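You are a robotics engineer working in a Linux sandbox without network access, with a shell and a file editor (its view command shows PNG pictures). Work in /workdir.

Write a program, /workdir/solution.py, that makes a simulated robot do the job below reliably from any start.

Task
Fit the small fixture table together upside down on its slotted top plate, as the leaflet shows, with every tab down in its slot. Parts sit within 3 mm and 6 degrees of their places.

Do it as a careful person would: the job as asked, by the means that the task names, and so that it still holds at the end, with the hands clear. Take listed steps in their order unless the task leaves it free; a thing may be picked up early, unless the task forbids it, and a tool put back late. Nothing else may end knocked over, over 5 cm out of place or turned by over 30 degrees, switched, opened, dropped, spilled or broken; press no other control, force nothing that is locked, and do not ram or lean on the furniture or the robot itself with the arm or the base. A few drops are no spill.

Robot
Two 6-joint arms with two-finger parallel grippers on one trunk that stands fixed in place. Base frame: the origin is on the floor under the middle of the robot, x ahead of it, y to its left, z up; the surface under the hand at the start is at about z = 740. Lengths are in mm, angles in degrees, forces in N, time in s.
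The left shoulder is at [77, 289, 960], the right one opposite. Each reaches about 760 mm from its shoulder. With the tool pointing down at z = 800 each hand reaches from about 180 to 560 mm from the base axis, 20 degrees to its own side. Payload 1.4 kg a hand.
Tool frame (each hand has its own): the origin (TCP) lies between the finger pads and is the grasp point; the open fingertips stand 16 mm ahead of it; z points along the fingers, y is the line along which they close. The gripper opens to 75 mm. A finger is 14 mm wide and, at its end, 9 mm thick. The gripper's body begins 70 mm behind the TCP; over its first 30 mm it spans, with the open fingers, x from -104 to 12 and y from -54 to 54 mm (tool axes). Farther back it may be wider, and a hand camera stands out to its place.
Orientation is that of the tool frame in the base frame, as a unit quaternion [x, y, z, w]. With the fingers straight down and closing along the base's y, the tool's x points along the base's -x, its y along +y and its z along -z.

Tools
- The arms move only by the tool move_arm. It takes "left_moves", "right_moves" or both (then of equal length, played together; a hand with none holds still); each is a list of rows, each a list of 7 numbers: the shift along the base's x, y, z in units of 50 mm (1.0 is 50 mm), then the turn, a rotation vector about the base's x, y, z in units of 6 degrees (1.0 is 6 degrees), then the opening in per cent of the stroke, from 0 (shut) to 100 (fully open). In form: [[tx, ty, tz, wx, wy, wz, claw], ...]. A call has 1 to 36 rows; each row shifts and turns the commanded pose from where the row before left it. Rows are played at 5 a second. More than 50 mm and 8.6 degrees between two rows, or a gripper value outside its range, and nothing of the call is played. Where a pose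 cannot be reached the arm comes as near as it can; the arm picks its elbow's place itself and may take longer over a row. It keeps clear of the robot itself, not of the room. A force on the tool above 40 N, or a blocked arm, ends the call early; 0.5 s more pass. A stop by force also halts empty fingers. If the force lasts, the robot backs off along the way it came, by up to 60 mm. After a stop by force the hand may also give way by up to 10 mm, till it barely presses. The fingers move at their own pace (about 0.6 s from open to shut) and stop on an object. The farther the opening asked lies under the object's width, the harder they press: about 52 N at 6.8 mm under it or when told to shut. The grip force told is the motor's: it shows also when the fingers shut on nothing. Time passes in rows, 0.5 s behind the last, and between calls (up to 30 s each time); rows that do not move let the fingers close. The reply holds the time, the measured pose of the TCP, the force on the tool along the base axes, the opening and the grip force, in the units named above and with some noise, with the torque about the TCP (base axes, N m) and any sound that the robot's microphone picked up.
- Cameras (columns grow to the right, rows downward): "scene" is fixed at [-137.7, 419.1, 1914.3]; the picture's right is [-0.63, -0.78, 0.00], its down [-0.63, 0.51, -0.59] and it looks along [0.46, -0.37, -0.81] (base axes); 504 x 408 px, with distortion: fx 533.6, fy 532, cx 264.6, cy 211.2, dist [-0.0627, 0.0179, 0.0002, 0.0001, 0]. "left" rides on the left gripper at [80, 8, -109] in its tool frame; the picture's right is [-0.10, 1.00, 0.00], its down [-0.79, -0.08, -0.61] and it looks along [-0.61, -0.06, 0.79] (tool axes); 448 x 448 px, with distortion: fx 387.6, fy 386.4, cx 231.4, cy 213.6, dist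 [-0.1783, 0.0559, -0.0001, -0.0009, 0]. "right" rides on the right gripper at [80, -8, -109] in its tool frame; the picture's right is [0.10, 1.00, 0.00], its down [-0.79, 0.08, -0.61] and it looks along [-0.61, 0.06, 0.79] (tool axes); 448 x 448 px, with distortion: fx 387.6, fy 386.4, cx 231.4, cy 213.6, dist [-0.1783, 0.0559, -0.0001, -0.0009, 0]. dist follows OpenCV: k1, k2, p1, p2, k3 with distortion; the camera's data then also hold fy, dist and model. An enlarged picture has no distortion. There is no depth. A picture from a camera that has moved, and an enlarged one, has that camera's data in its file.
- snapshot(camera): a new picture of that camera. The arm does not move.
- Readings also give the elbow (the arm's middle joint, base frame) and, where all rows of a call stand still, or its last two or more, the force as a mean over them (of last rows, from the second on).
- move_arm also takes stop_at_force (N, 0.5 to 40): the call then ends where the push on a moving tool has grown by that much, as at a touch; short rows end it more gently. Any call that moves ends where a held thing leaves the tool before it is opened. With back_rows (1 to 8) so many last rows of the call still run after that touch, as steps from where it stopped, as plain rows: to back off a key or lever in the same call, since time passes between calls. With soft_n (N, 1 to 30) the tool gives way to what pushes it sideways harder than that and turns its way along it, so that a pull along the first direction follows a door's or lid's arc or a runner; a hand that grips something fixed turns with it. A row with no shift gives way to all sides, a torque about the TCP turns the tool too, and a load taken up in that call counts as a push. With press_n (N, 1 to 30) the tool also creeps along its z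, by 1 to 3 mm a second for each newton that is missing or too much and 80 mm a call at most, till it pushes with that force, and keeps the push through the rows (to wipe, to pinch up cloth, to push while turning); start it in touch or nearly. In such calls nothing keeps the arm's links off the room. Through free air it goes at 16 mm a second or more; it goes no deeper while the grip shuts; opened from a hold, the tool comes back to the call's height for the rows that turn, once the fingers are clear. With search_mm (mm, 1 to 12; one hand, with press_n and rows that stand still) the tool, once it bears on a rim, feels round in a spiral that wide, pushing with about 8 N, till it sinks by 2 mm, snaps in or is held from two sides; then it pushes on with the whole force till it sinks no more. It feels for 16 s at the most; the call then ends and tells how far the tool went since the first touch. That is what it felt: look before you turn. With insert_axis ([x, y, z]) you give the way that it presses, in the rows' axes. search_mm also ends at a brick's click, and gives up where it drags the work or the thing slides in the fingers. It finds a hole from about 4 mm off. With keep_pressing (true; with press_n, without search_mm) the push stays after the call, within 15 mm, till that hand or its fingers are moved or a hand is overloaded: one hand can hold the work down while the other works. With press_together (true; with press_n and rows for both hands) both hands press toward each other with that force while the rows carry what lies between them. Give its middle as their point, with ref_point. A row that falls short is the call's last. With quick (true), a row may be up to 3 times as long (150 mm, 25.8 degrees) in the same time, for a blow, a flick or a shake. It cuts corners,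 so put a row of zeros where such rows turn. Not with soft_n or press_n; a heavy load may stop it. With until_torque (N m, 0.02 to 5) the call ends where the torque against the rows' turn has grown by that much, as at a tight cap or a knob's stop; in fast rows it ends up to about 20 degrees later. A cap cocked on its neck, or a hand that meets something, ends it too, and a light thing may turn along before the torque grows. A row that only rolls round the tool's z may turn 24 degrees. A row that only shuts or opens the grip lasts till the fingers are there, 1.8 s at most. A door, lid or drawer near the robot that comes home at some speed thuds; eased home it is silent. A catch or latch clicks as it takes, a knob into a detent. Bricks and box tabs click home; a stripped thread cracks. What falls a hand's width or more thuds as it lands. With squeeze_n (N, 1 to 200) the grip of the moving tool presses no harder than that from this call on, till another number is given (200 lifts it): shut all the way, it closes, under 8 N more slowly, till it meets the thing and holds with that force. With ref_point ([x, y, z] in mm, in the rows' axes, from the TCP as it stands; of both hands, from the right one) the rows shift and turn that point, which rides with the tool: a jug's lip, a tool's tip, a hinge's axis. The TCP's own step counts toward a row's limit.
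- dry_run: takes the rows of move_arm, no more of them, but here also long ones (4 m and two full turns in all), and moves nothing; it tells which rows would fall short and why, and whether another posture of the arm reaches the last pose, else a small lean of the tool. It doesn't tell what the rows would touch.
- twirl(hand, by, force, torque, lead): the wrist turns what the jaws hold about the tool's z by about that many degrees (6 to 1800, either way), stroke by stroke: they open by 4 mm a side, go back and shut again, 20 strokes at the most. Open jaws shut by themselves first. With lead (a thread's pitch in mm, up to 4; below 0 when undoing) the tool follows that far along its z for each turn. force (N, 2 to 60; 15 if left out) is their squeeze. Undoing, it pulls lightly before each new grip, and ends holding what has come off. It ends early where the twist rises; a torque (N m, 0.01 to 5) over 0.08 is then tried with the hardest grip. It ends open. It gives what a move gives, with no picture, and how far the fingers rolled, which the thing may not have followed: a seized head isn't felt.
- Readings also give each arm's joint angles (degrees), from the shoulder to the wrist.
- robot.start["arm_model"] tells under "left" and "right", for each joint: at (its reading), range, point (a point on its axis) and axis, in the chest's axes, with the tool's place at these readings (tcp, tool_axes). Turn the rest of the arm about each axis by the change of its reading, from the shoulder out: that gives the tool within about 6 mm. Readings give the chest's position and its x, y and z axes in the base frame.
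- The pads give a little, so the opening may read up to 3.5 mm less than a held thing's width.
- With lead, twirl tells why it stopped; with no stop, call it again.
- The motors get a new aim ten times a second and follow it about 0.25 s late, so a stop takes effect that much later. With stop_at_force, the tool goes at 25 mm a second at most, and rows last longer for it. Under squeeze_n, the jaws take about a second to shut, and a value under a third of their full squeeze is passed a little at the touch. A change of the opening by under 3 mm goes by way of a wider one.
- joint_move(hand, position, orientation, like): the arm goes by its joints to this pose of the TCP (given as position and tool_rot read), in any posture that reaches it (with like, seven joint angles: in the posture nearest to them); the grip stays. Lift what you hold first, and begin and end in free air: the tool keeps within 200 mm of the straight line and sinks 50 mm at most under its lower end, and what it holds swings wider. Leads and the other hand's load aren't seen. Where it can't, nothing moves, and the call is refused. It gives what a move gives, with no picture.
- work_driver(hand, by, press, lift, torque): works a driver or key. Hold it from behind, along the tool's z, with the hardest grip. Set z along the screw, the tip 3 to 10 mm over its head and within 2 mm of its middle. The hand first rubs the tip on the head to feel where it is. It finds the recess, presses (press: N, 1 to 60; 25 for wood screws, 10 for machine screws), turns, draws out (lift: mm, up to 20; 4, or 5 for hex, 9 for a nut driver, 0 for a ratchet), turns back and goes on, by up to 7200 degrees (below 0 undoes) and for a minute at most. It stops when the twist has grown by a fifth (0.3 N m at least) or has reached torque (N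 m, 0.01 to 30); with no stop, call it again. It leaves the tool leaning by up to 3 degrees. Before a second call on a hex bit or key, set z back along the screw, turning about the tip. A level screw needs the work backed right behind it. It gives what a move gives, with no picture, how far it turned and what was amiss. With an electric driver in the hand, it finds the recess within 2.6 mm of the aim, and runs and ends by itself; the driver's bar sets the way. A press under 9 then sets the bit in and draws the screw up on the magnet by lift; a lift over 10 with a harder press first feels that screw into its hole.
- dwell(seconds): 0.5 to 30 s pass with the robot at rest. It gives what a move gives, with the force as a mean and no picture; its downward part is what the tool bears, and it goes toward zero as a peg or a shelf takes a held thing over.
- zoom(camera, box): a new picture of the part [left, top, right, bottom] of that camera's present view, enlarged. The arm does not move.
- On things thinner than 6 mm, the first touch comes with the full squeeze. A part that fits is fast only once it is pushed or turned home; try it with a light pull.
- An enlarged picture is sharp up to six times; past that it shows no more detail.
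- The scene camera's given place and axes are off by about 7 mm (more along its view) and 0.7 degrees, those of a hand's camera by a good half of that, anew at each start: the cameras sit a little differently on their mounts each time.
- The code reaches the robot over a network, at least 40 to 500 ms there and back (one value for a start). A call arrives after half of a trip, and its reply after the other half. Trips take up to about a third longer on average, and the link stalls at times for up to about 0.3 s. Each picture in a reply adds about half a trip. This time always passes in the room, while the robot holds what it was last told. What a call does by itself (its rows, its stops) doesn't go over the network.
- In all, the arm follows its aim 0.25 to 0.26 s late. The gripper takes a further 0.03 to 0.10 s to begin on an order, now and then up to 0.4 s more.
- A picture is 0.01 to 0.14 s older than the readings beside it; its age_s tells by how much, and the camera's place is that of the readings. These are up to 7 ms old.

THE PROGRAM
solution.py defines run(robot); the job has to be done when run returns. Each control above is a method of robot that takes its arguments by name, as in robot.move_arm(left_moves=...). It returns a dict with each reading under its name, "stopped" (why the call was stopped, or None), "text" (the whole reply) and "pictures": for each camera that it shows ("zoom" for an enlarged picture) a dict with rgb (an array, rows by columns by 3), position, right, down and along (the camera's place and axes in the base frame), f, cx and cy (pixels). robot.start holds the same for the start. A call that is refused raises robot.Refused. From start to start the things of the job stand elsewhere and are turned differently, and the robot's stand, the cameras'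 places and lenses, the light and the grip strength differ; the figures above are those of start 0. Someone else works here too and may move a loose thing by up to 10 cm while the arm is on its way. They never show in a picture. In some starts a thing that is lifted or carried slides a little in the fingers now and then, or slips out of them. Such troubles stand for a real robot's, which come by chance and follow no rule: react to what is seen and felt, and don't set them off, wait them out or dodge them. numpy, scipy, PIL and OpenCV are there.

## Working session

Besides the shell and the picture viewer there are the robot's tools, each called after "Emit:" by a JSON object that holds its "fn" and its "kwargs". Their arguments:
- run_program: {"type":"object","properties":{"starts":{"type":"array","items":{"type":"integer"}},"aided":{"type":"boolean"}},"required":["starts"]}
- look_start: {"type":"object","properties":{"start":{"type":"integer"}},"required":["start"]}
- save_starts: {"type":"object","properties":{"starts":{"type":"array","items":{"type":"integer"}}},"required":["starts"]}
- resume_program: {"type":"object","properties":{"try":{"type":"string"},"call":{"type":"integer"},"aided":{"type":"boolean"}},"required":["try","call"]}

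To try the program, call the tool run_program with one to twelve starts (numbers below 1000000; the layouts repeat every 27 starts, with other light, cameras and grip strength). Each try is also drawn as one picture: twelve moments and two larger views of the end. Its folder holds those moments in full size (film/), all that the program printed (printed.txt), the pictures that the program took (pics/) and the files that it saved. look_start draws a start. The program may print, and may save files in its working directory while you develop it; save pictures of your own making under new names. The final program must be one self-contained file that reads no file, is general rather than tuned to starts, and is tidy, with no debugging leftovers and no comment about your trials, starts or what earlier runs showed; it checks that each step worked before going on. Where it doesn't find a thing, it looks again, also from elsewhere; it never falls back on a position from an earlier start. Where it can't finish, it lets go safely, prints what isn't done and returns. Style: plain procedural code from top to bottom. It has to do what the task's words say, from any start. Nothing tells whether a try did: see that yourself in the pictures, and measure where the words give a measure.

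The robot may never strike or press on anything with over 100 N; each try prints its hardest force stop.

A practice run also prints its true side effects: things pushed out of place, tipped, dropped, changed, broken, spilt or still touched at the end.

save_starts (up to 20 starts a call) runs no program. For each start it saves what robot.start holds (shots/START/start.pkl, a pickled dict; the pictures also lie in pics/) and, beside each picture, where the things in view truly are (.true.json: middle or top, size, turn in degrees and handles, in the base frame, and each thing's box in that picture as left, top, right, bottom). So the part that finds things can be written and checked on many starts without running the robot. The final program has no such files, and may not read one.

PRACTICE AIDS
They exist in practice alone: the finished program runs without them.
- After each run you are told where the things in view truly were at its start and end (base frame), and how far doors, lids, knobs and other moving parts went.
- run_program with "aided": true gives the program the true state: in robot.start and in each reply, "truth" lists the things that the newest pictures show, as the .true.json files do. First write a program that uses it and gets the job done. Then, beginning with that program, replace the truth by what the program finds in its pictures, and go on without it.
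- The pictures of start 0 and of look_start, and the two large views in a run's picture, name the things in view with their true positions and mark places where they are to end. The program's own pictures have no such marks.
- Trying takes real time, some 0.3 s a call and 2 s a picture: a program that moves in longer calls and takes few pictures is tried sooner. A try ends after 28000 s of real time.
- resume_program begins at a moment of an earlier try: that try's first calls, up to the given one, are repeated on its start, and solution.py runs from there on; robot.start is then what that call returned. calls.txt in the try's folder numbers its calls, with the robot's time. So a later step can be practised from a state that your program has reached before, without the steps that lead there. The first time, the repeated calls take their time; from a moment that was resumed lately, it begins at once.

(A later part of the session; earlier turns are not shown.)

Emit:
{"fn": "run_program", "kwargs": {"starts": [14]}}

```text
start 14: the program ran to its end; ended at 74 s after 63 calls; force stops 0; side effects: none; picture: runs/005_start14/film.png
truly, at the start (base frame, mm): long rib middle [454.0, 207.0, 767.0], turned 0.0 degrees; long rib middle [454.0, 161.0, 767.0], turned 0.0 degrees; cross rib middle [494.0, -225.0, 767.0], turned 0.0 degrees; cross rib middle [494.0, -265.0, 767.0], turned 0.0 degrees; cross rib middle [494.0, -305.0, 767.0], turned 0.0 degrees; cross rib middle [494.0, -345.0, 767.0], turned 0.0 degrees; long apron middle [454.0, 299.0, 767.0], turned 0.0 degrees; long apron middle [454.0, 253.0, 767.0], turned 0.0 degrees; short apron middle [494.0, -385.0, 767.0], turned 0.0 degrees; short apron middle [494.0, -425.0, 767.0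], turned 0.0 degrees; square leg middle [285.0, -95.0, 785.0], turned -140.0 degrees; square leg middle [284.0, -219.0, 785.0], turned 175.0 degrees; square leg middle [335.0, -505.0, 785.0], turned -178.0 degrees; square leg middle [672.0, -443.0, 785.0], turned 50.0 degrees; drive roll middle [359.0, -675.0, 746.0], turned -90.0 degrees; drive roll middle [359.0, -755.0, 746.0], turned -90.0 degrees
truly, at the end (base frame, mm): long rib middle [454.0, 207.0, 767.0], turned 0.0 degrees; long rib middle [454.0, 161.0, 767.0], turned 0.0 degrees; cross rib middle [494.0, -225.0, 767.0], turned 0.0 degrees; cross rib middle [494.0, -265.0, 767.0], turned 0.0 degrees; cross rib middle [494.0, -305.0, 767.0], turned 0.0 degrees; cross rib middle [494.0, -345.0, 767.0], turned 0.0 degrees; long apron middle [454.0, 299.0, 767.0], turned 0.0 degrees; long apron middle [454.0, 253.0, 767.0], turned 0.0 degrees; short apron middle [494.0, -385.0, 767.0], turned 0.0 degrees; short apron middle [494.0, -425.0, 767.0], turned 0.0 degrees; square leg middle [285.0, -95.0, 785.0], turned -140.0 degrees; square leg middle [284.0, -219.0, 785.0], turned 175.0 degrees; square leg middle [335.0, -505.0, 785.0], turned -178.0 degrees; square leg middle [672.0, -443.0, 785.0], turned 50.0 degrees; slotted top plate middle [439.0, -40.0, 743.0], turned -90.0 degrees; drive roll middle [359.0, -675.0, 746.0], turned -90.0 degrees
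 33.6, 83.8, 90.3, 32.1] None []
rz-.6 1.7 64.5 [452.9, 49.9, 865.9] [0.92 0.69 1.49] [0.1, -0.4, -0.1] [29.8, 63.5, 0.0, 34.0, 83.5, 90.4, 31.3] None []
rz-.6 1.3 65.7 [453.2, 50.0, 867.9] [0.8  0.8  1.15] [-8.4, 6.2, 0.3] [29.8, 64.4, 0.0, 31.8, 85.0, 90.3, 30.9] None []
rz-.6 1.4 67.0 [454.0, 51.0, 868.0] [0.8  0.57 0.34] [-4.0, 0.4, -2.1] [29.7, 64.0, 0.0, 32.4, 84.4, 90.3, 30.1] None []
rz-.6 1.0 68.2 [453.8, 50.2, 867.7] [0.69 0.46 0.11] [-1.2, 2.1, -1.1] [29.8, 64.1, 0.0, 32.4, 84.4, 90.4, 29.9] None []
rz-.6 1.0 69.3 [453.1, 50.9, 866.5] [ 0.69  0.57 -0.57] [10.4, -7.1, -0.1] [29.8, 63.5, 0.0, 33.7, 83.6, 90.4, 29.2] None []
dwell 71.2 [452.7, 51.2, 866.0] [ 0.8   0.69 -0.57] [1.8, -1.6, 0.0] [29.8, 63.6, 0.0, 33.7, 83.7, 90.4, 29.2] None []
t: 71.2
left_position: [452.7, 51.2, 866.0]
left_tool_rot: [0.005, 1.0, 0.007, -0.006]
left_force: [1.8, -1.6, 0.0]
left_mean force: [2.0, -1.12, 0.11]
left_ft_torque: [0.0, 0.0, 0.0]
left_gripper_width: 74.9
left_gripper_force: 0.1
left_joint angles: [29.8, 63.6, 0.0, 33.7, 83.7, 90.4, 29.2]
left_elbow: [282.5, 173.8, 1077.9]
right_position: [259.5, -588.4, 954.3]
right_tool_rot: [0.001, 1.0, -0.008, 0.0]
right_force: [-0.8, 0.1, 0.2]
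right_mean force: [-0.02, -0.13, 0.06]
right_ft_torque: [0.01, -0.01, 0.01]
right_gripper_width: 75.0
right_gripper_force: 0.0
right_joint angles: [-49.6, 22.9, 0.0, 82.8, 73.6, 90.6, -49.4]
right_elbow: [137.8, -391.9, 1203.7]
chest position: [0.0, -0.2, 960.1]
chest axes: [[1.0, 0.0, 0.0], [0.0, 1.0, 0.0], [0.0, 0.0, 1.0]]
{'stopped': None, 'text': 'left hand would fall short: row 1 (row 1: joint 4 at its end (1 is at the shoulder); short by 192.0 mm and 0.0 degrees; no clear posture reaches the last pose from here)', 'left hand would fall short': 'row 1 (row 1: joint 4 at its end (1 is at the shoulder); short by 192.0 mm and 0.0 degrees; no clear posture reaches the last pose from here)', 'pictures': {}}
taken
4.42 times; it has an f, cx and cy of its own {'position': array([373.3,  58. , 976.2]), 'right': array([0.1084, 0.994 , 0.0119]), 'down': array([ 0.7931, -0.0938,  0.6017]), 'along': array([ 0.5993, -0.0558, -0.7986]), 'f': 1712.3, 'cx': 364.7, 'cy': 285.3, 'age_s': 0.126} (448, 448, 3)
2.20 times; it has an f, cx and cy of its own {'position': array([373.3,  58. , 976.3]), 'right': array([0.1084, 0.994 , 0.0119]), 'down': array([ 0.7931, -0.0938,  0.6017]), 'along': array([ 0.5993, -0.0558, -0.7986]), 'f': 851.0, 'cx': 295.6, 'cy': 310.7, 'age_s': 0.131} (448, 448, 3)
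```

```bash
cd /workdir; cat runs/005*/printed.txt; ls runs/005*/pics | head -20
```

```text
start 0.0 [295.5, 404.6, 952.0] [0.8  0.34 0.23] [0.7, -0.6, 1.3] [-20.0, 6.2, 0.0, 104.5, 69.4, 90.9, -19.8] None ['scene', 'right', 'left']
zero 1.1 1.2 [295.5, 404.6, 952.0] [0.8  0.34 0.23] [-0.4, 0.4, -0.5] [-20.0, 6.2, 0.0, 104.5, 69.4, 90.9, -19.8] None []
t: 1.2
left_position: [295.5, 404.6, 952.0]
left_tool_rot: [-0.002, 1.0, 0.007, -0.003]
left_force: [-0.4, 0.4, -0.5]
left_mean force: [-0.01, 0.22, -0.01]
left_ft_torque: [-0.01, 0.0, -0.01]
left_gripper_width: 74.9
left_gripper_force: 0.1
left_joint angles: [-20.0, 6.2, 0.0, 104.5, 69.4, 90.9, -19.8]
left_elbow: [105.9, 316.9, 1218.9]
right_position: [259.5, -588.4, 954.3]
right_tool_rot: [0.002, 1.0, -0.008, 0.0]
right_force: [-0.2, 0.1, 0.0]
right_mean force: [-0.17, -0.08, -0.08]
right_ft_torque: [0.0, 0.02, -0.02]
right_gripper_width: 75.0
right_gripper_force: 0.2
right_joint angles: [-49.6, 22.9, 0.0, 82.8, 73.6, 90.6, -49.4]
right_elbow: [137.8, -391.9, 1203.7]
left joints allow a turn about the tool's z of: [100.0, -150.0]
chest position: [0.0, -0.2, 960.1]
chest axes: [[1.0, 0.0, 0.0], [0.0, 1.0, 0.0], [0.0, 0.0, 1.0]]
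dict_keys(['stopped', 'text', 't', 'left_position', 'left_tool_rot', 'left_force', 'left_mean force', 'left_ft_torque', 'left_gripper_width', 'left_gripper_force', 'left_joint angles', 'left_elbow', 'right_position', 'right_tool_rot', 'right_force', 'right_mean force', 'right_ft_torque', 'right_gripper_width', 'right_gripper_force', 'right_joint angles', 'right_elbow', "left joints allow a turn about the tool's z of", 'chest position', 'chest axes', 'pictures'])
go 2.6 4.2 [451.8, 49.4, 873.6] [1.03 1.15 0.  ] [5.6, -3.9, 1.2] [30.0, 65.8, 0.0, 27.8, 87.9, 90.3, 30.0] None []
zero 1.1 5.5 [450.6, 50.2, 872.0] [1.26 1.49 0.  ] [6.7, -2.8, 1.3] [30.0, 65.8, 0.0, 28.3, 87.9, 90.3, 30.0] None []
zero 1.9 6.8 [450.5, 50.2, 872.0] [1.26 1.49 0.  ] [6.1, -4.0, 1.9] [30.0, 65.7, 0.0, 28.3, 87.9, 90.3, 30.0] None []
x+1 1.0 8.0 [451.7, 50.6, 872.5] [1.15 1.37 0.11] [1.1, -0.8, 0.9] [29.9, 66.2, 0.0, 27.3, 88.3, 90.3, 30.0] None []
x+1 1.0 9.1 [455.1, 49.6, 873.6] [0.8  0.69 0.23] [9.0, -5.0, 0.2] [29.8, 66.6, 0.0, 26.2, 88.3, 90.3, 30.0] None []
x+1 1.0 10.3 [455.5, 50.1, 873.2] [0.8  0.69 0.23] [6.3, -3.7, 1.1] [29.7, 66.5, 0.0, 26.3, 88.2, 90.4, 29.9] None []
x+1 0.9 11.4 [455.1, 50.0, 873.0] [0.8  0.8  0.23] [1.6, -0.6, -0.3] [29.8, 66.6, 0.0, 26.3, 88.2, 90.3, 29.9] None []
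x+1 1.6 12.5 [457.5, 50.7, 872.9] [0.8  0.57 0.23] [3.6, -2.9, 0.0] [29.6, 67.4, 0.0, 24.7, 88.8, 90.4, 29.8] None []
x+1 1.0 13.7 [458.0, 51.0, 870.9] [0.69 0.46 0.34] [-9.1, 5.0, -1.2] [29.5, 66.9, 0.0, 26.0, 87.9, 90.4, 29.7] None []
x-1 1.0 14.8 [458.1, 50.7, 871.0] [0.69 0.46 0.34] [0.1, -1.1, -0.7] [29.5, 66.7, 0.0, 26.3, 87.6, 90.4, 29.8] None []
x-1 0.9 16.0 [457.8, 51.2, 870.3] [0.69 0.57 0.34] [0.7, -1.0, -0.2] [29.5, 66.6, 0.0, 26.8, 87.4, 90.4, 29.8] None []
x-1 1.0 17.1 [456.5, 51.8, 869.7] [0.8  0.69 0.34] [-8.3, 5.0, -1.8] [29.5, 65.9, 0.0, 28.5, 86.7, 90.4, 29.8] None []
x-1 1.6 18.2 [455.2, 50.2, 870.7] [0.69 0.46 0.11] [-9.7, 5.6, -0.9] [29.7, 65.3, 0.0, 29.3, 86.2, 90.4, 29.8] None []
x-1 0.9 19.4 [456.0, 51.3, 870.1] [0.69 0.46 0.23] [1.3, -1.2, -0.7] [29.6, 65.0, 0.0, 30.0, 85.8, 90.4, 29.8] None []
x-1 1.0 20.6 [455.0, 51.4, 869.3] [0.8  0.57 0.23] [2.6, -1.0, -0.2] [29.6, 64.6, 0.0, 31.0, 85.3, 90.4, 29.8] None []
x-1 0.9 21.7 [453.7, 51.9, 868.9] [0.8  0.69 0.23] [1.6, -1.7, 0.7] [29.7, 63.9, 0.0, 32.4, 84.6, 90.4, 29.8] None []
x-1 1.0 22.8 [453.6, 52.0, 868.8] [0.8  0.69 0.11] [1.6, -0.5, -0.3] [29.7, 63.9, 0.0, 32.4, 84.7, 90.4, 29.8] None []
y+1 1.6 24.0 [452.9, 52.9, 869.6] [0.8  0.69 0.23] [9.0, -5.6, 1.1] [29.6, 63.2, 0.0, 33.7, 84.1, 90.4, 29.8] None []
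y+1 1.0 25.1 [452.1, 53.2, 869.0] [0.8  0.8  0.23] [2.6, -1.9, 0.1] [29.6, 62.8, 0.0, 34.6, 83.7, 90.4, 29.8] None []
y+1 1.0 26.2 [452.1, 53.7, 869.3] [0.92 0.8  0.23] [3.2, -1.8, 0.5] [29.5, 62.6, 0.0, 34.8, 83.6, 90.4, 29.8] None []
y+1 1.0 27.4 [452.1, 53.8, 869.2] [0.92 0.8  0.34] [0.2, 0.0, -0.8] [29.5, 62.7, 0.0, 34.7, 83.8, 90.4, 29.8] None []
y+1 0.9 28.5 [451.4, 55.1, 869.0] [0.92 0.8  0.34] [1.6, -0.9, -0.1] [29.5, 62.2, 0.0, 35.7, 83.2, 90.4, 29.7] None []
y+1 1.7 29.7 [452.2, 56.1, 868.9] [0.92 0.8  0.34] [1.3, -1.5, 0.6] [29.3, 62.2, 0.0, 35.7, 83.2, 90.4, 29.6] None []
y-1 1.0 30.8 [451.9, 55.6, 869.1] [0.92 0.8  0.23] [-2.4, 0.9, -0.6] [29.4, 62.3, 0.0, 35.6, 83.3, 90.4, 29.6] None []
y-1 1.1 32.0 [451.9, 54.1, 870.6] [0.8  0.57 0.11] [-9.4, 4.9, -1.2] [29.6, 62.3, 0.0, 35.1, 83.5, 90.4, 29.7] None []
y-1 1.0 33.1 [453.0, 54.3, 870.8] [0.69 0.46 0.23] [0.1, 0.3, -1.3] [29.4, 62.3, 0.0, 35.1, 83.3, 90.4, 29.6] None []
y-1 1.0 34.3 [453.9, 53.3, 871.8] [0.57 0.23 0.11] [-2.5, 0.7, 0.2] [29.5, 62.4, 0.0, 34.6, 83.5, 90.4, 29.7] None []
y-1 1.6 35.4 [454.0, 53.3, 871.8] [0.57 0.23 0.11] [-1.1, 1.9, -0.4] [29.5, 62.4, 0.0, 34.6, 83.5, 90.4, 29.7] None []
y-1 1.0 36.6 [454.2, 52.4, 872.5] [0.46 0.11 0.11] [-2.1, 1.2, -0.5] [29.6, 62.6, 0.0, 34.1, 83.7, 90.4, 29.7] None []
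y-1 1.0 37.7 [454.5, 51.6, 873.6] [0.46 0.   0.23] [-4.6, 2.1, -0.1] [29.6, 63.0, 0.0, 33.1, 84.2, 90.4, 29.8] None []
y-1 1.0 38.8 [454.7, 51.6, 873.7] [0.46 0.   0.23] [-2.2, 2.2, -0.1] [29.6, 62.9, 0.0, 33.1, 84.2, 90.4, 29.8] None []
z+2 1.0 40.0 [454.7, 50.2, 875.6] [0.46 0.   0.11] [-2.4, 1.7, 1.1] [29.8, 63.7, 0.0, 31.3, 85.3, 90.4, 29.9] None []
z+2 1.6 41.1 [453.9, 50.1, 875.6] [0.46 0.23 0.11] [-0.2, -0.2, -0.4] [29.8, 63.7, 0.0, 31.2, 85.5, 90.4, 30.0] None []
z+2 1.1 42.3 [453.5, 50.3, 879.6] [0.57 0.34 0.11] [-9.5, 7.0, -1.1] [29.8, 64.1, 0.0, 29.6, 86.9, 90.4, 30.0] None []
z+2 1.0 43.5 [453.6, 50.1, 880.5] [0.46 0.23 0.11] [-1.3, 1.2, -0.6] [29.8, 64.1, 0.0, 29.3, 87.0, 90.4, 30.0] None []
z+2 1.0 44.6 [453.7, 50.4, 881.8] [0.46 0.23 0.23] [-2.0, 0.5, 0.0] [29.8, 64.2, 0.0, 28.9, 87.4, 90.4, 30.0] None []
z+2 1.1 45.8 [453.0, 50.5, 883.2] [0.57 0.34 0.11] [-2.0, 1.4, -0.5] [29.8, 64.3, 0.0, 28.3, 87.9, 90.4, 30.0] None []
z-2 1.7 46.9 [453.3, 50.7, 882.5] [0.57 0.34 0.23] [-3.1, 1.0, -0.4] [29.8, 64.3, 0.0, 28.4, 87.8, 90.4, 30.0] None []
z-2 1.1 48.1 [452.3, 50.4, 880.8] [0.69 0.34 0.11] [-9.6, 7.9, -0.6] [29.9, 64.1, 0.0, 29.2, 87.3, 90.4, 30.0] None []
z-2 0.9 49.3 [453.6, 50.3, 881.3] [0.46 0.23 0.23] [-1.7, 1.6, -0.3] [29.8, 64.2, 0.0, 29.0, 87.3, 90.4, 30.0] None []
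z-2 1.0 50.4 [453.8, 50.3, 879.9] [0.46 0.11 0.23] [0.0, 0.3, 0.1] [29.8, 63.9, 0.0, 29.7, 86.7, 90.4, 30.0] None []
z-2 1.0 51.6 [453.3, 50.7, 876.3] [0.57 0.23 0.23] [0.7, 1.1, 1.5] [29.8, 63.7, 0.0, 31.1, 85.8, 90.4, 30.0] None []
z-2 1.7 52.8 [452.6, 50.2, 873.0] [0.69 0.46 0.11] [-8.6, 4.4, -1.3] [29.9, 63.6, 0.0, 32.1, 85.1, 90.4, 30.0] None []
z-2 1.0 54.0 [454.1, 50.7, 872.6] [0.57 0.23 0.23] [2.3, -2.1, 1.6] [29.8, 63.4, 0.0, 32.6, 84.5, 90.4, 30.0] None []
z-2 1.0 55.1 [453.5, 51.0, 870.5] [0.57 0.34 0.23] [2.6, -1.2, -0.1] [29.8, 63.2, 0.0, 33.3, 84.0, 90.4, 30.0] None []
rz+.6 1.1 56.2 [452.5, 50.4, 869.2] [0.69 0.57 0.46] [-7.7, 5.5, -1.8] [29.8, 63.4, 0.0, 33.4, 84.1, 90.3, 30.3] None []
rz+.6 1.0 57.4 [454.4, 49.5, 869.9] [0.57 0.34 1.15] [-5.9, 3.0, -1.0] [29.7, 64.0, 0.0, 32.0, 84.6, 90.3, 30.9] None []
rz+.6 1.7 58.6 [452.4, 49.1, 867.5] [0.8  0.46 1.72] [-10.7, 7.1, -2.1] [29.9, 63.3, 0.0, 33.9, 83.7, 90.4, 31.6] None []
rz+.6 1.1 59.8 [454.1, 49.5, 868.6] [0.57 0.34 2.18] [0.6, -0.9, -0.3] [29.7, 63.2, 0.0, 33.8, 83.6, 90.3, 31.9] None []
rz+.6 1.1 61.0 [452.4, 49.6, 866.5] [0.92 0.69 2.86] [-12.1, 7.2, -2.3] [29.7, 63.2, 0.0, 34.4, 83.5, 90.3, 32.7] None []
rz-.6 1.1 62.1 [454.2, 48.8, 869.8] [0.69 0.57 2.64] [-1.5, 0.1, -0.2] [29.7, 63.9, 0.0, 32.3, 84.6, 90.4, 32.3] None []
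rz-.6 1.2 63.4 [453.2, 49.4, 867.3] [0.8  0.57 2.29] [10.9, -5.9, 0.4] [29.8, 63.5, 0.0, 33.6, 83.8, 90.3, 32.1] None []
rz-.6 1.7 64.5 [452.9, 49.9, 865.9] [0.92 0.69 1.49] [0.1, -0.4, -0.1] [29.8, 63.5, 0.0, 34.0, 83.5, 90.4, 31.3] None []
rz-.6 1.3 65.7 [453.2, 50.0, 867.9] [0.8  0.8  1.15] [-8.4, 6.2, 0.3] [29.8, 64.4, 0.0, 31.8, 85.0, 90.3, 30.9] None []
rz-.6 1.4 67.0 [454.0, 51.0, 868.0] [0.8  0.57 0.34] [-4.0, 0.4, -2.1] [29.7, 64.0, 0.0, 32.4, 84.4, 90.3, 30.1] None []
rz-.6 1.0 68.2 [453.8, 50.2, 867.7] [0.69 0.46 0.11] [-1.2, 2.1, -1.1] [29.8, 64.1, 0.0, 32.4, 84.4, 90.4, 29.9] None []
rz-.6 1.0 69.3 [453.1, 50.9, 866.5] [ 0.69  0.57 -0.57] [10.4, -7.1, -0.1] [29.8, 63.5, 0.0, 33.7, 83.6, 90.4, 29.2] None []
dwell 71.2 [452.7, 51.2, 866.0] [ 0.8   0.69 -0.57] [1.8, -1.6, 0.0] [29.8, 63.6, 0.0, 33.7, 83.7, 90.4, 29.2] None []
t: 71.2
left_position: [452.7, 51.2, 866.0]
left_tool_rot: [0.005, 1.0, 0.007, -0.006]
left_force: [1.8, -1.6, 0.0]
left_mean force: [2.0, -1.12, 0.11]
left_ft_torque: [0.0, 0.0, 0.0]
left_gripper_width: 74.9
left_gripper_force: 0.1
left_joint angles: [29.8, 63.6, 0.0, 33.7, 83.7, 90.4, 29.2]
left_elbow: [282.5, 173.8, 1077.9]
right_position: [259.5, -588.4, 954.3]
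right_tool_rot: [0.001, 1.0, -0.008, 0.0]
right_force: [-0.8, 0.1, 0.2]
right_mean force: [-0.02, -0.13, 0.06]
right_ft_torque: [0.01, -0.01, 0.01]
right_gripper_width: 75.0
right_gripper_force: 0.0
right_joint angles: [-49.6, 22.9, 0.0, 82.8, 73.6, 90.6, -49.4]
right_elbow: [137.8, -391.9, 1203.7]
chest position: [0.0, -0.2, 960.1]
chest axes: [[1.0, 0.0, 0.0], [0.0, 1.0, 0.0], [0.0, 0.0, 1.0]]
{'stopped': None, 'text': 'left hand would fall short: row 1 (row 1: joint 4 at its end (1 is at the shoulder); short by 192.0 mm and 0.0 degrees; no clear posture reaches the last pose from here)', 'left hand would fall short': 'row 1 (row 1: joint 4 at its end (1 is at the shoulder); short by 192.0 mm and 0.0 degrees; no clear posture reaches the last pose from here)', 'pictures': {}}
taken
4.42 times; it has an f, cx and cy of its own {'position': array([373.3,  58. , 976.2]), 'right': array([0.1084, 0.994 , 0.0119]), 'down': array([ 0.7931, -0.0938,  0.6017]), 'along': array([ 0.5993, -0.0558, -0.7986]), 'f': 1712.3, 'cx': 364.7, 'cy': 285.3, 'age_s': 0.126} (448, 448, 3)
2.20 times; it has an f, cx and cy of its own {'position': array([373.3,  58. , 976.3]), 'right': array([0.1084, 0.994 , 0.0119]), 'down': array([ 0.7931, -0.0938,  0.6017]), 'along': array([ 0.5993, -0.0558, -0.7986]), 'f': 851.0, 'cx': 295.6, 'cy': 310.7, 'age_s': 0.131} (448, 448, 3)
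000_left.json
000_left.png
000_right.json
000_right.png
000_scene.json
000_scene.png
073_left.json
073_left.png
074_zoom.json
074_zoom.png
075_zoom.json
075_zoom.png
```

```bash
cd /workdir; cat > dev/mont.py <<'E'
import sys,cv2,numpy as np,glob,os
# usage: mont.py out cols scale files...
out,cols,sc=sys.argv[1],int(sys.argv[2]),float(sys.argv[3]); fs=sys.argv[4:]
ims=[]
for f in fs:
    im=cv2.imread(f); im=cv2.resize(im,None,fx=sc,fy=sc,interpolation=cv2.INTER_CUBIC if sc>1 else cv2.INTER_AREA)
    cv2.putText(im,os.path.basename(f)[:-4],(3,14),0,0.45,(0,255,255),1); ims.append(im)
H=max(i.shape[0] for i in ims); W=max(i.shape[1] for i in ims)
rows=(len(ims)+cols-1)//cols
M=np.zeros((H*rows,W*cols,3),np.uint8)
for k,i in enumerate(ims): M[k//cols*H:k//cols*H+i.shape[0],k%cols*W:k%cols*W+i.shape[1]]=i
cv2.imwrite('/workdir/view/'+out+'.png',M)
E
python3 dev/mont.py a 3 1 runs/005*/pics/07*.png
```

```text
(no output)
```

View /workdir/view/a.png

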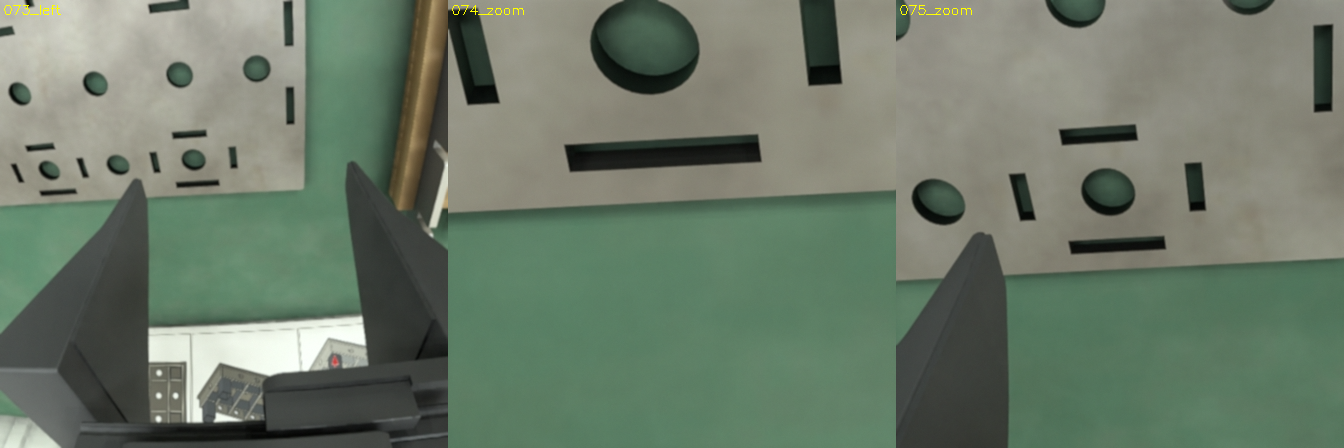

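```bash
cd /workdir; cat > dev/lib.py <<'E'
import numpy as np, cv2, json, pickle, glob
from scipy.spatial.transform import Rotation as Rot
def loadpic(f):
    f=f.replace('.png','').replace('.json','')
    d=json.load(open(f+'.json')); d={k:(np.array(v) if isinstance(v,list) else v) for k,v in d.items()}
    d['rgb']=cv2.imread(f+'.png')[:,:,::-1].copy(); return d
def camT(p):
    T=np.eye(4); R=np.column_stack([p['right'],p['down'],p['along']]); u,_,vt=np.linalg.svd(R); T[:3,:3]=u@vt; T[:3,3]=p['position']; return T
def proj(p,P,T=None):
    T=camT(p) if T is None else T
    Q=(np.asarray(P,float)-T[:3,3])@T[:3,:3]
    x=Q[...,0]/Q[...,2]; y=Q[...,1]/Q[...,2]
    if 'dist' in p:
        k1,k2,p1,p2,k3=p['dist']; r2=x*x+y*y; g=1+k1*r2+k2*r2**2+k3*r2**3
        x,y=x*g+2*p1*x*y+p2*(r2+2*x*x), y*g+p1*(r2+2*y*y)+2*p2*x*y
    return np.stack([p['f']*x+p['cx'],p.get('fy',p['f'])*y+p['cy']],-1)
def save(n,rgb,s=1):
    im=rgb[:,:,::-1] if rgb.ndim==3 else rgb
    if s!=1: im=cv2.resize(im,None,fx=s,fy=s,interpolation=cv2.INTER_CUBIC)
    cv2.imwrite('/workdir/view/'+n+'.png',im)
E
cat > /tmp/t.py <<'E'
import sys; sys.path.insert(0,'/workdir/dev')
from lib import *
p=loadpic('/workdir/runs/004_start14/pics/006_zoom')
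g=cv2.cvtColor(p['rgb'],cv2.COLOR_RGB2GRAY).astype(np.float32)
# corners approx from picture (in 1.5x montage offset 756)
c=np.array([[792,193],[1323,90],[1399,442],[853,554]],float); c[:,0]-=756; c=(c+.5)/1.5-.5
# refine edges
def edge(a,b):
    d=(b-a)/np.linalg.norm(b-a); n=np.array([-d[1],d[0]]); pts=[]
    for t in np.linspace(.05,.95,60):
        s=np.arange(-4,4.01,.1); q=a+(b-a)*t+s[:,None]*n
        v=cv2.remap(g,q[:,0].astype(np.float32)[None],q[:,1].astype(np.float32)[None],cv2.INTER_CUBIC)[0]
        k=np.argmax(np.convolve(np.gradient(v),np.ones(7),'same')[5:-5])+5; pts.append(q[k])
    vx,vy,x,y=cv2.fitLine(np.array(pts,np.float32),cv2.DIST_HUBER,0,.01,.01)[:,0]; return np.cross([x,y,1],[x+vx,y+vy,1])
L=[edge(c[i],c[(i+1)%4]) for i in range(4)]
c2=np.array([np.cross(L[i-1],L[i]) for i in range(4)]); c2=c2[:,:2]/c2[:,2:]; print(c2-c)
S=8
H=cv2.getPerspectiveTransform(c2.astype(np.float32),(np.array([[0,0],[250,0],[250,170],[0,170]])*S).astype(np.float32))
w=cv2.warpPerspective(g,H,(250*S,170*S),flags=cv2.INTER_CUBIC)
m=(w<0.5*(cv2.medianBlur(w.astype(np.uint8),201)+55.)).astype(np.uint8)
n,lab,st,cen=cv2.connectedComponentsWithStats(m)
for i in range(1,n):
    if 2000<st[i,4] and st[i,2]<500 and st[i,3]<500:
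        ys,xs=np.nonzero(lab==i); 
        print(np.round(cen[i]/S-[125,85],2), np.round([xs.std()*12**.5/S,ys.std()*12**.5/S],2), round(2*(st[i,4]/np.pi)**.5/S,2))
E
python3 /tmp/t.py
```

```text
[[-0.79584395  0.58782108]
 [-0.91009595 -0.87749168]
 [-0.50837839  0.35892449]
 [-1.24544271  0.24385937]]
[-52.37 -75.98] [30.18  5.15] 14.08
[ 52.38 -75.96] [30.4   5.13] 14.06
[-78.58 -57.29] [ 5.1  16.34] 10.3
[-52.42 -57.31] [14.05 14.05] 16.22
[-26.19 -57.26] [ 5.01 16.31] 10.21
[-3.000e-02 -5.728e+01] [13.99 14.05] 16.19
[ 26.18 -57.2 ] [ 5.03 16.31] 10.22
[ 52.33 -57.31] [14.01 13.97] 16.15
[ 78.54 -57.27] [ 5.11 16.38] 10.31
[-52.42 -38.62] [22.24  5.08] 11.98
[ 52.38 -38.6 ] [22.33  5.02] 11.93
[-115.98  -24.02] [ 5.09 24.45] 12.55
[115.95 -24.04] [ 5.16 24.41] 12.65
[-9.732e+01 -3.000e-02] [13.68 13.71] 15.81
[-5.243e+01 -2.000e-02] [13.66 13.75] 15.82
[-0.04 -0.03] [13.66 13.74] 15.82
[ 5.237e+01 -3.000e-02] [13.63 13.71] 15.78
[ 9.727e+01 -6.000e-02] [13.65 13.68] 15.78
[-115.97   24.  ] [ 5.05 24.31] 12.5
[115.95  23.95] [ 5.12 24.34] 12.6
[-52.4   38.54] [22.29  5.1 ] 12.02
[52.36 38.55] [22.27  5.1 ] 12.02
[-78.6   57.22] [ 5.07 16.4 ] 10.29
[-52.43  57.24] [14.03 14.07] 16.22
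[-26.2   57.29] [ 5.05 16.41] 10.25
[-3.000e-02  5.724e+01] [13.97 14.03] 16.16
[26.17 57.21] [ 5.01 16.3 ] 10.2
[52.36 57.23] [13.97 14.05] 16.18
[78.57 57.24] [ 5.05 16.25] 10.21
[-52.39  75.92] [30.4   5.07] 13.98
[52.32 75.92] [30.35  5.1 ] 14.01
```

```bash
cd /workdir; cat >> dev/lib.py <<'E'
IDX=[0,1,3,4,5,6]
def arm(start,h):
    m=start['arm_model'][h]; c=np.array(start['chest position'])
    A=np.array(m['axis'])[IDX]; A/=np.linalg.norm(A,axis=1)[:,None]
    T=np.eye(4); u,_,vt=np.linalg.svd(np.array(m['tool_axes']).T); T[:3,:3]=u@vt; T[:3,3]=m['tcp']+c
    return dict(at=np.array(m['at'])[IDX],rng=np.array(m['range'])[IDX],pt=np.array(m['point'])[IDX]+c,ax=A,T=T)
def fk(a,q,full=False):
    M=np.eye(4); pts=[];axs=[]
    for p,w,d in zip(a['pt'],a['ax'],np.radians(q-a['at'])):
        pts.append(M[:3,:3]@p+M[:3,3]); axs.append(M[:3,:3]@w)
        E=np.eye(4); E[:3,:3]=cv2.Rodrigues(w*d)[0]; E[:3,3]=p-E[:3,:3]@p; M=M@E
    T=M@a['T']
    return (T,np.array(pts),np.array(axs)) if full else T
E
cat > /tmp/t.py <<'E'
import sys; sys.path.insert(0,'/workdir/dev')
from lib import *
np.set_printoptions(precision=2,suppress=True)
s=pickle.load(open('/workdir/shots/14/start.pkl','rb'))
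a=arm(s,'left')
for q in ([29.8, 63.6,33.7, 83.7, 90.4, 29.2],[30.0, 65.8, 27.8, 87.9, 90.3, 30.0]):
    print(fk(a,np.array(q))[:3,3])
for h in ['left','right']:
  for k in (14,3):
    a=arm(pickle.load(open(f'/workdir/shots/{k}/start.pkl','rb')),h)
    T,p,w=fk(a,np.array([0,0,90,90,90,0.]),True); print(h); print(np.hstack([p,w])); print(T[:3])
E
python3 /tmp/t.py
```

```text
[452.97  51.35 866.06]
[451.86  49.17 873.42]
left
[[  60.    299.8   919.2     0.      0.     -1.  ]
 [  79.99  299.76  960.1    -0.      1.      0.  ]
 [  80.02  299.72 1224.14   -0.      1.     -0.  ]
 [ 325.06  299.81 1284.13   -0.      1.     -0.  ]
 [ 364.46  299.79 1210.1     1.      0.      0.  ]
 [ 325.03  299.77 1174.82   -0.     -0.      1.  ]]
[[  -1.     -0.      0.    280.98]
 [  -0.      1.      0.    299.83]
 [  -0.      0.     -1.   1043.79]]
left
[[  59.9   300.1   919.1     0.      0.     -1.  ]
 [  79.91  300.1   960.     -0.      1.      0.  ]
 [  79.92  300.07 1223.99   -0.      1.      0.  ]
 [ 324.85  300.1  1284.02   -0.      1.      0.  ]
 [ 364.37  300.12 1210.03    1.      0.      0.  ]
 [ 324.92  300.15 1174.72   -0.     -0.      1.  ]]
[[  -1.     -0.      0.    280.87]
 [  -0.      1.      0.    300.15]
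 [  -0.      0.     -1.   1043.67]]
right
[[  60.   -300.2   919.2     0.      0.      1.  ]
 [  80.   -300.16  960.1     0.      1.      0.  ]
 [  80.02 -300.22 1224.08    0.      1.      0.  ]
 [ 325.04 -300.17 1284.06    0.      1.      0.  ]
 [ 364.48 -300.21 1210.1    -1.      0.      0.  ]
 [ 325.02 -300.21 1174.75    0.      0.     -1.  ]]
[[  -1.      0.     -0.    281.06]
 [   0.      1.      0.   -300.2 ]
 [   0.      0.     -1.   1043.82]]
right
[[  59.9  -299.9   919.1     0.      0.      1.  ]
 [  79.88 -299.91  960.      0.      1.      0.  ]
 [  79.87 -299.85 1224.02    0.      1.      0.  ]
 [ 324.88 -299.85 1283.96    0.      1.     -0.  ]
 [ 364.4  -299.93 1210.06   -1.      0.     -0.  ]
 [ 324.95 -299.88 1174.76    0.      0.     -1.  ]]
[[  -1.     -0.      0.    280.94]
 [  -0.      1.      0.   -299.92]
 [  -0.      0.     -1.   1043.73]]
```

```bash
cd /workdir; cat >> dev/lib.py <<'E'
def ik(a,T,q0=None,iters=40):
    if q0 is None:
        d=T[:3,3]-240*T[:3,2]-a['pt'][0]; yaw=np.degrees(np.arctan2(d[1],d[0]))
        s=a['ax'][0][2]; tx=-T[:3,0]; ty=np.degrees(np.arctan2(tx[1],tx[0]))
        q0=np.array([s*yaw,45,65,65,90,np.clip(s*((yaw-ty+180)%360-180),-110,110)])
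    q=np.array(q0,float)
    for _ in range(iters):
        F,p,w=fk(a,q,True)
        e=np.r_[T[:3,3]-F[:3,3],200*cv2.Rodrigues(T[:3,:3]@F[:3,:3].T)[0][:,0]]
        if np.abs(e).max()<0.05: return q
        J=np.vstack([np.cross(w,F[:3,3]-p).T,200*w.T])
        dq=np.degrees(np.linalg.solve(J.T@J+25*np.eye(6),J.T@e))
        q=q+dq*min(1,20/np.abs(dq).max())
        q[2]=max(q[2],15)
    return None
def margin(a,T):
    q=ik(a,T)
    if q is None: return -99
    lo=a['rng'][:,0].copy(); lo[2]=18
    return min((q-lo).min(),(a['rng'][:,1]-q).min())
def tool(p,yaw,tilt=0):
    T=np.eye(4); T[:3,:3]=(Rot.from_euler('z',yaw,degrees=True)*Rot.from_euler('y',180-tilt,degrees=True)).as_matrix(); T[:3,3]=p; return T
E
cat > /tmp/t.py <<'E'
import sys; sys.path.insert(0,'/workdir/dev')
from lib import *
np.set_printoptions(precision=2,suppress=True)
s=pickle.load(open('/workdir/shots/14/start.pkl','rb'))
A={h:arm(s,h) for h in ['left','right']}
print(tool([0,0,0],0,30)[:3,:3])
tl=[-30,-20,-10,0,10,20,30,40,50]
def st(h,x,y,yaw,z=(775,835)):
    return ''.join('#' if (m:=min(margin(A[h],tool([x,y,zz],yaw,t)) for zz in z))>5 else ('+' if m>0 else '.') for t in tl)
for P in [(489,10),(489,60),(489,110),(439,160),(439,-40),(439,60),(389,60),(389,110)]:
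    px,py=P; print('PLATE',P)
    print(' pick long L', [st('left',px+15,py+d,0) for d in (201,339)])
    for dx in (-76,-38.6,38.6,76):
        print('  place long',dx, {h[0]+str(yw):st(h,px+dx,py,yw) for h in A for yw in (90,-90)})
    print(' pick short', {h[0]:[st(h,px+55,py+d,0) for d in (-185,-225,-305,-385)] for h in A})
    print(' place short', {h[0]:[st(h,px,py+d,0) for d in (-116,-78,-26,26,78,116)] for h in A})
E
python3 /tmp/t.py
```

```text
[[-0.87  0.    0.5 ]
 [ 0.    1.    0.  ]
 [-0.5   0.   -0.87]]
PLATE (489, 10)
 pick long L ['...######', '...######']
  place long -76 {'l90': '.........', 'l-90': '..+######', 'r90': '...######', 'r-90': '.........'}
  place long -38.6 {'l90': '++.......', 'l-90': '...######', 'r90': '....#####', 'r-90': '.........'}
  place long 38.6 {'l90': '#++......', 'l-90': '......###', 'r90': '......###', 'r-90': '+++......'}
  place long 76 {'l90': '#........', 'l-90': '........#', 'r90': '........#', 'r-90': '+........'}
 pick short {'l': ['.........', '.........', '.........', '.........'], 'r': ['....#####', '....#####', '....#####', '....#####']}
 place short {'l': ['.......##', '......###', '.....####', '....#####', '...######', '...######'], 'r': ['...######', '....#####', '....#####', '.....####', '......###', '.......##']}
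PLATE (489, 60)
 pick long L ['...######', '...######']
  place long -76 {'l90': '#++......', 'l-90': '.+#######', 'r90': '....#####', 'r-90': '.........'}
  place long -38.6 {'l90': '##++.....', 'l-90': '..#######', 'r90': '.....####', 'r-90': '.........'}
  place long 38.6 {'l90': '####.....', 'l-90': '.....####', 'r90': '.......##', 'r-90': '.........'}
  place long 76 {'l90': '##.......', 'l-90': '.......##', 'r90': '.........', 'r-90': '.........'}
 pick short {'l': ['........#', '.........', '.........', '.........'], 'r': ['....#####', '....#####', '....#####', '....#####']}
 place short {'l': ['......###', '.....####', '....#####', '...######', '...######', '...######'], 'r': ['....#####', '....#####', '.....####', '......###', '........#', '.........']}
PLATE (489, 110)
 pick long L ['...######', '...######']
  place long -76 {'l90': '####+....', 'l-90': '+########', 'r90': '.....####', 'r-90': '.........'}
  place long -38.6 {'l90': '####+....', 'l-90': '.########', 'r90': '......###', 'r-90': '.........'}
  place long 38.6 {'l90': '#####....', 'l-90': '...+#####', 'r90': '........#', 'r-90': '.........'}
  place long 76 {'l90': '###......', 'l-90': '......###', 'r90': '.........', 'r-90': '.........'}
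 pick short {'l': ['.......##', '........#', '.........', '.........'], 'r': ['.....####', '....#####', '....#####', '....#####']}
 place short {'l': ['.....####', '....#####', '...######', '...######', '...######', '...######'], 'r': ['....+####', '.....####', '......###', '........#', '.........', '.........']}
PLATE (439, 160)
 pick long L ['..#######', '..+######']
  place long -76 {'l90': '#####....', 'l-90': '#########', 'r90': '.....####', 'r-90': '.........'}
  place long -38.6 {'l90': '#####+...', 'l-90': '#########', 'r90': '......###', 'r-90': '.........'}
  place long 38.6 {'l90': '######+..', 'l-90': '+########', 'r90': '........#', 'r-90': '.........'}
  place long 76 {'l90': '######+..', 'l-90': '..#######', 'r90': '.........', 'r-90': '.........'}
 pick short {'l': ['.....####', '......###', '........#', '.........'], 'r': ['....#####', '....#####', '...######', '...######']}
 place short {'l': ['...######', '..+######', '..#######', '..#######', '..#######', '.+#######'], 'r': ['....#####', '.....####', '......+##', '........#', '.........', '.........']}
PLATE (439, -40)
 pick long L ['..#######', '..#######']
  place long -76 {'l90': '.........', 'l-90': '...######', 'r90': '.########', 'r-90': '+........'}
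  place long -38.6 {'l90': '.........', 'l-90': '...######', 'r90': '.+#######', 'r-90': '++.......'}
  place long 38.6 {'l90': '.........', 'l-90': '.....####', 'r90': '...######', 'r-90': '##++.....'}
  place long 76 {'l90': '.........', 'l-90': '......###', 'r90': '.....####', 'r-90': '###+.....'}
 pick short {'l': ['.........', '.........', '.........', '.........'], 'r': ['...######', '...######', '...######', '...######']}
 place short {'l': ['.......##', '......###', '.....####', '....#####', '...######', '..+######'], 'r': ['..#######', '..#######', '...######', '...######', '....#####', '.....####']}
PLATE (439, 60)
 pick long L ['..#######', '..#######']
  place long -76 {'l90': '++.......', 'l-90': '+########', 'r90': '...######', 'r-90': '.........'}
  place long -38.6 {'l90': '#++......', 'l-90': '.########', 'r90': '....#####', 'r-90': '.........'}
  place long 38.6 {'l90': '###+.....', 'l-90': '...######', 'r90': '......###', 'r-90': '.........'}
  place long 76 {'l90': '###++....', 'l-90': '....#####', 'r90': '.......##', 'r-90': '.........'}
 pick short {'l': ['.......##', '.........', '.........', '.........'], 'r': ['...######', '...######', '...######', '...######']}
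 place short {'l': ['....+####', '....#####', '...######', '..+######', '..#######', '..#######'], 'r': ['...######', '...######', '....#####', '.....####', '.......##', '........#']}
PLATE (389, 60)
 pick long L ['.########', '.########']
  place long -76 {'l90': '.........', 'l-90': '#########', 'r90': '..+######', 'r-90': '.........'}
  place long -38.6 {'l90': '++.......', 'l-90': '+########', 'r90': '...######', 'r-90': '.........'}
  place long 38.6 {'l90': '##+......', 'l-90': '.+#######', 'r90': '....#####', 'r-90': '.........'}
  place long 76 {'l90': '###+.....', 'l-90': '..+######', 'r90': '.....####', 'r-90': '.........'}
 pick short {'l': ['......###', '........#', '.........', '.........'], 'r': ['..#######', '..#######', '..#######', '..#######']}
 place short {'l': ['...######', '...######', '..#######', '.+#######', '.########', '.########'], 'r': ['..#######', '..#######', '...######', '....#####', '......###', '.......##']}
PLATE (389, 110)
 pick long L ['.########', '.+#######']
  place long -76 {'l90': '##+......', 'l-90': '#########', 'r90': '...######', 'r-90': '.........'}
  place long -38.6 {'l90': '###+.....', 'l-90': '#########', 'r90': '....#####', 'r-90': '.........'}
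  place long 38.6 {'l90': '####+....', 'l-90': '+########', 'r90': '.....####', 'r-90': '.........'}
  place long 76 {'l90': '####+....', 'l-90': '.+#######', 'r90': '......###', 'r-90': '.........'}
 pick short {'l': ['.....####', '......###', '.........', '.........'], 'r': ['...######', '..#######', '..#######', '..#######']}
 place short {'l': ['..+######', '..#######', '.+#######', '.########', '.########', '.########'], 'r': ['..#######', '...######', '....#####', '.....+###', '.......##', '.........']}
```

```bash
cd /workdir; cat > dev/xbase.py <<'E'
import numpy as np, cv2, pickle, time, json
from scipy.spatial.transform import Rotation as Rot
np.set_printoptions(precision=2,suppress=True,linewidth=160)
S={}
def tool(p,yaw,tilt=0):
    T=np.eye(4); T[:3,:3]=(Rot.from_euler('z',yaw,degrees=True)*Rot.from_euler('y',180-tilt,degrees=True)).as_matrix(); T[:3,3]=p; return T
def pose(r,h):
    T=np.eye(4); T[:3,:3]=Rot.from_quat(r[h+'_tool_rot']).as_matrix(); T[:3,3]=r[h+'_position']; return T
def init(robot):
    S['robot']=robot; S['r']=robot.start; S['log']=[]
    for h in ('left','right'): S[h]=pose(robot.start,h); S[h+'claw']=100 if robot.start[h+'_gripper_force']<5 else 0
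def show(tag,h):
    r=S['r']; T=pose(r,h); D=T[:3,:3]@S[h][:3,:3].T
    print(tag,h[0],r['t'],T[:3,3],'err',T[:3,3]-S[h][:3,3],Rot.from_matrix(D).as_rotvec(degrees=True),'F',r[h+'_force'],'w',r[h+'_gripper_width'],r[h+'_gripper_force'],r['stopped'] or '', r.get('sound',''))
def go(h,T,claw=None,step=35,turn=7,rest=0,tag='go',**k):
    if claw is not None: S[h+'claw']=claw
    d=T[:3,3]-S[h][:3,3]; w=Rot.from_matrix(T[:3,:3]@S[h][:3,:3].T).as_rotvec(degrees=True)
    n=int(max(1,np.ceil(np.linalg.norm(d)/step),np.ceil(np.linalg.norm(w)/turn)))
    rows=[[*(d/n/50),*(w/n/6),S[h+'claw']]]*n+[[0,0,0,0,0,0,S[h+'claw']]]*rest
    for i in range(0,len(rows),36):
        S['r']=S['robot'].move_arm(**{h+'_moves':[[float(x) for x in r] for r in rows[i:i+36]]},**k)
        if S['r']['stopped']: break
    S[h]=T.copy(); show(tag,h)
    if S['r']['stopped']: S[h]=pose(S['r'],h)
    return S['r']
def rel(h,d,**k):
    T=S[h].copy(); T[:3,3]+=d; return go(h,T,**k)
def snap(cam,box=None,tag=''):
    r=S['robot'].snapshot(camera=cam) if box is None else S['robot'].zoom(camera=cam,box=box)
    p=r['pictures'][cam if box is None else 'zoom']
    S['log'].append(dict(tag=tag,cam=cam,pic=p,r={k:v for k,v in S['r'].items() if k!='pictures'},truth=r.get('truth')))
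    return p
def dump(): pickle.dump(S['log'],open('log.pkl','wb'))
def sproj(p,P):
    R=np.column_stack([p['right'],p['down'],p['along']]); Q=(np.array(P)-p['position'])@R
    return np.array([p['f']*Q[0]/Q[2]+p['cx'],p['f']*Q[1]/Q[2]+p['cy']]),Q[2]
def szoom(P,size,tag=''):
    p=S['robot'].start['pictures']['scene'] if 'scene' in S['robot'].start['pictures'] else S.setdefault('sc',None) or snap('scene')
    S['sc']=p
    u,z=sproj(p,P); r=size/2*p['f']/z
    return snap('scene',[float(max(0,u[0]-r)),float(max(0,u[1]-r)),float(min(504,u[0]+r)),float(min(408,u[1]+r))],tag)
E
cat > /tmp/x.py <<'E'
def run(robot):
    init(robot)
    px,py=439,60
    go('left',tool([300,250,950],0))
    # calibration postures over the plate
    for h,P in (('left',[(400,60,900,0,0),(400,60,840,0,0),(330,60,950,0,0),(380,150,880,-45,0),(440,100,880,-90,0),(440,100,830,-90,0),(400,130,860,-90,20),(480,130,860,-90,30),(400,60,860,0,20),(380,20,860,0,30),(440,20,880,60,-20),(400,60,900,0,-15),(400,60,900,0,0)]),
                ('right',[(380,-60,930,0,0),(380,20,900,0,10),(380,60,860,0,30),(400,0,880,45,10),(400,0,880,90,10),(400,0,830,90,10),(360,0,880,0,0)])):
        for x,y,z,yw,tl in P:
            go(h,tool([x,y,z],yw,tl),rest=2); snap(h,tag='cal')
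            if z in(840,830):
                for b in ([60,0,210,150],[200,0,350,150],[150,100,300,250]): snap(h,b,tag='geo')
        go(h,tool([330,300 if h=='left' else -250,950],0))
    dump()
E
cat dev/xbase.py /tmp/x.py > solution.py
```

```text
(no output)
```

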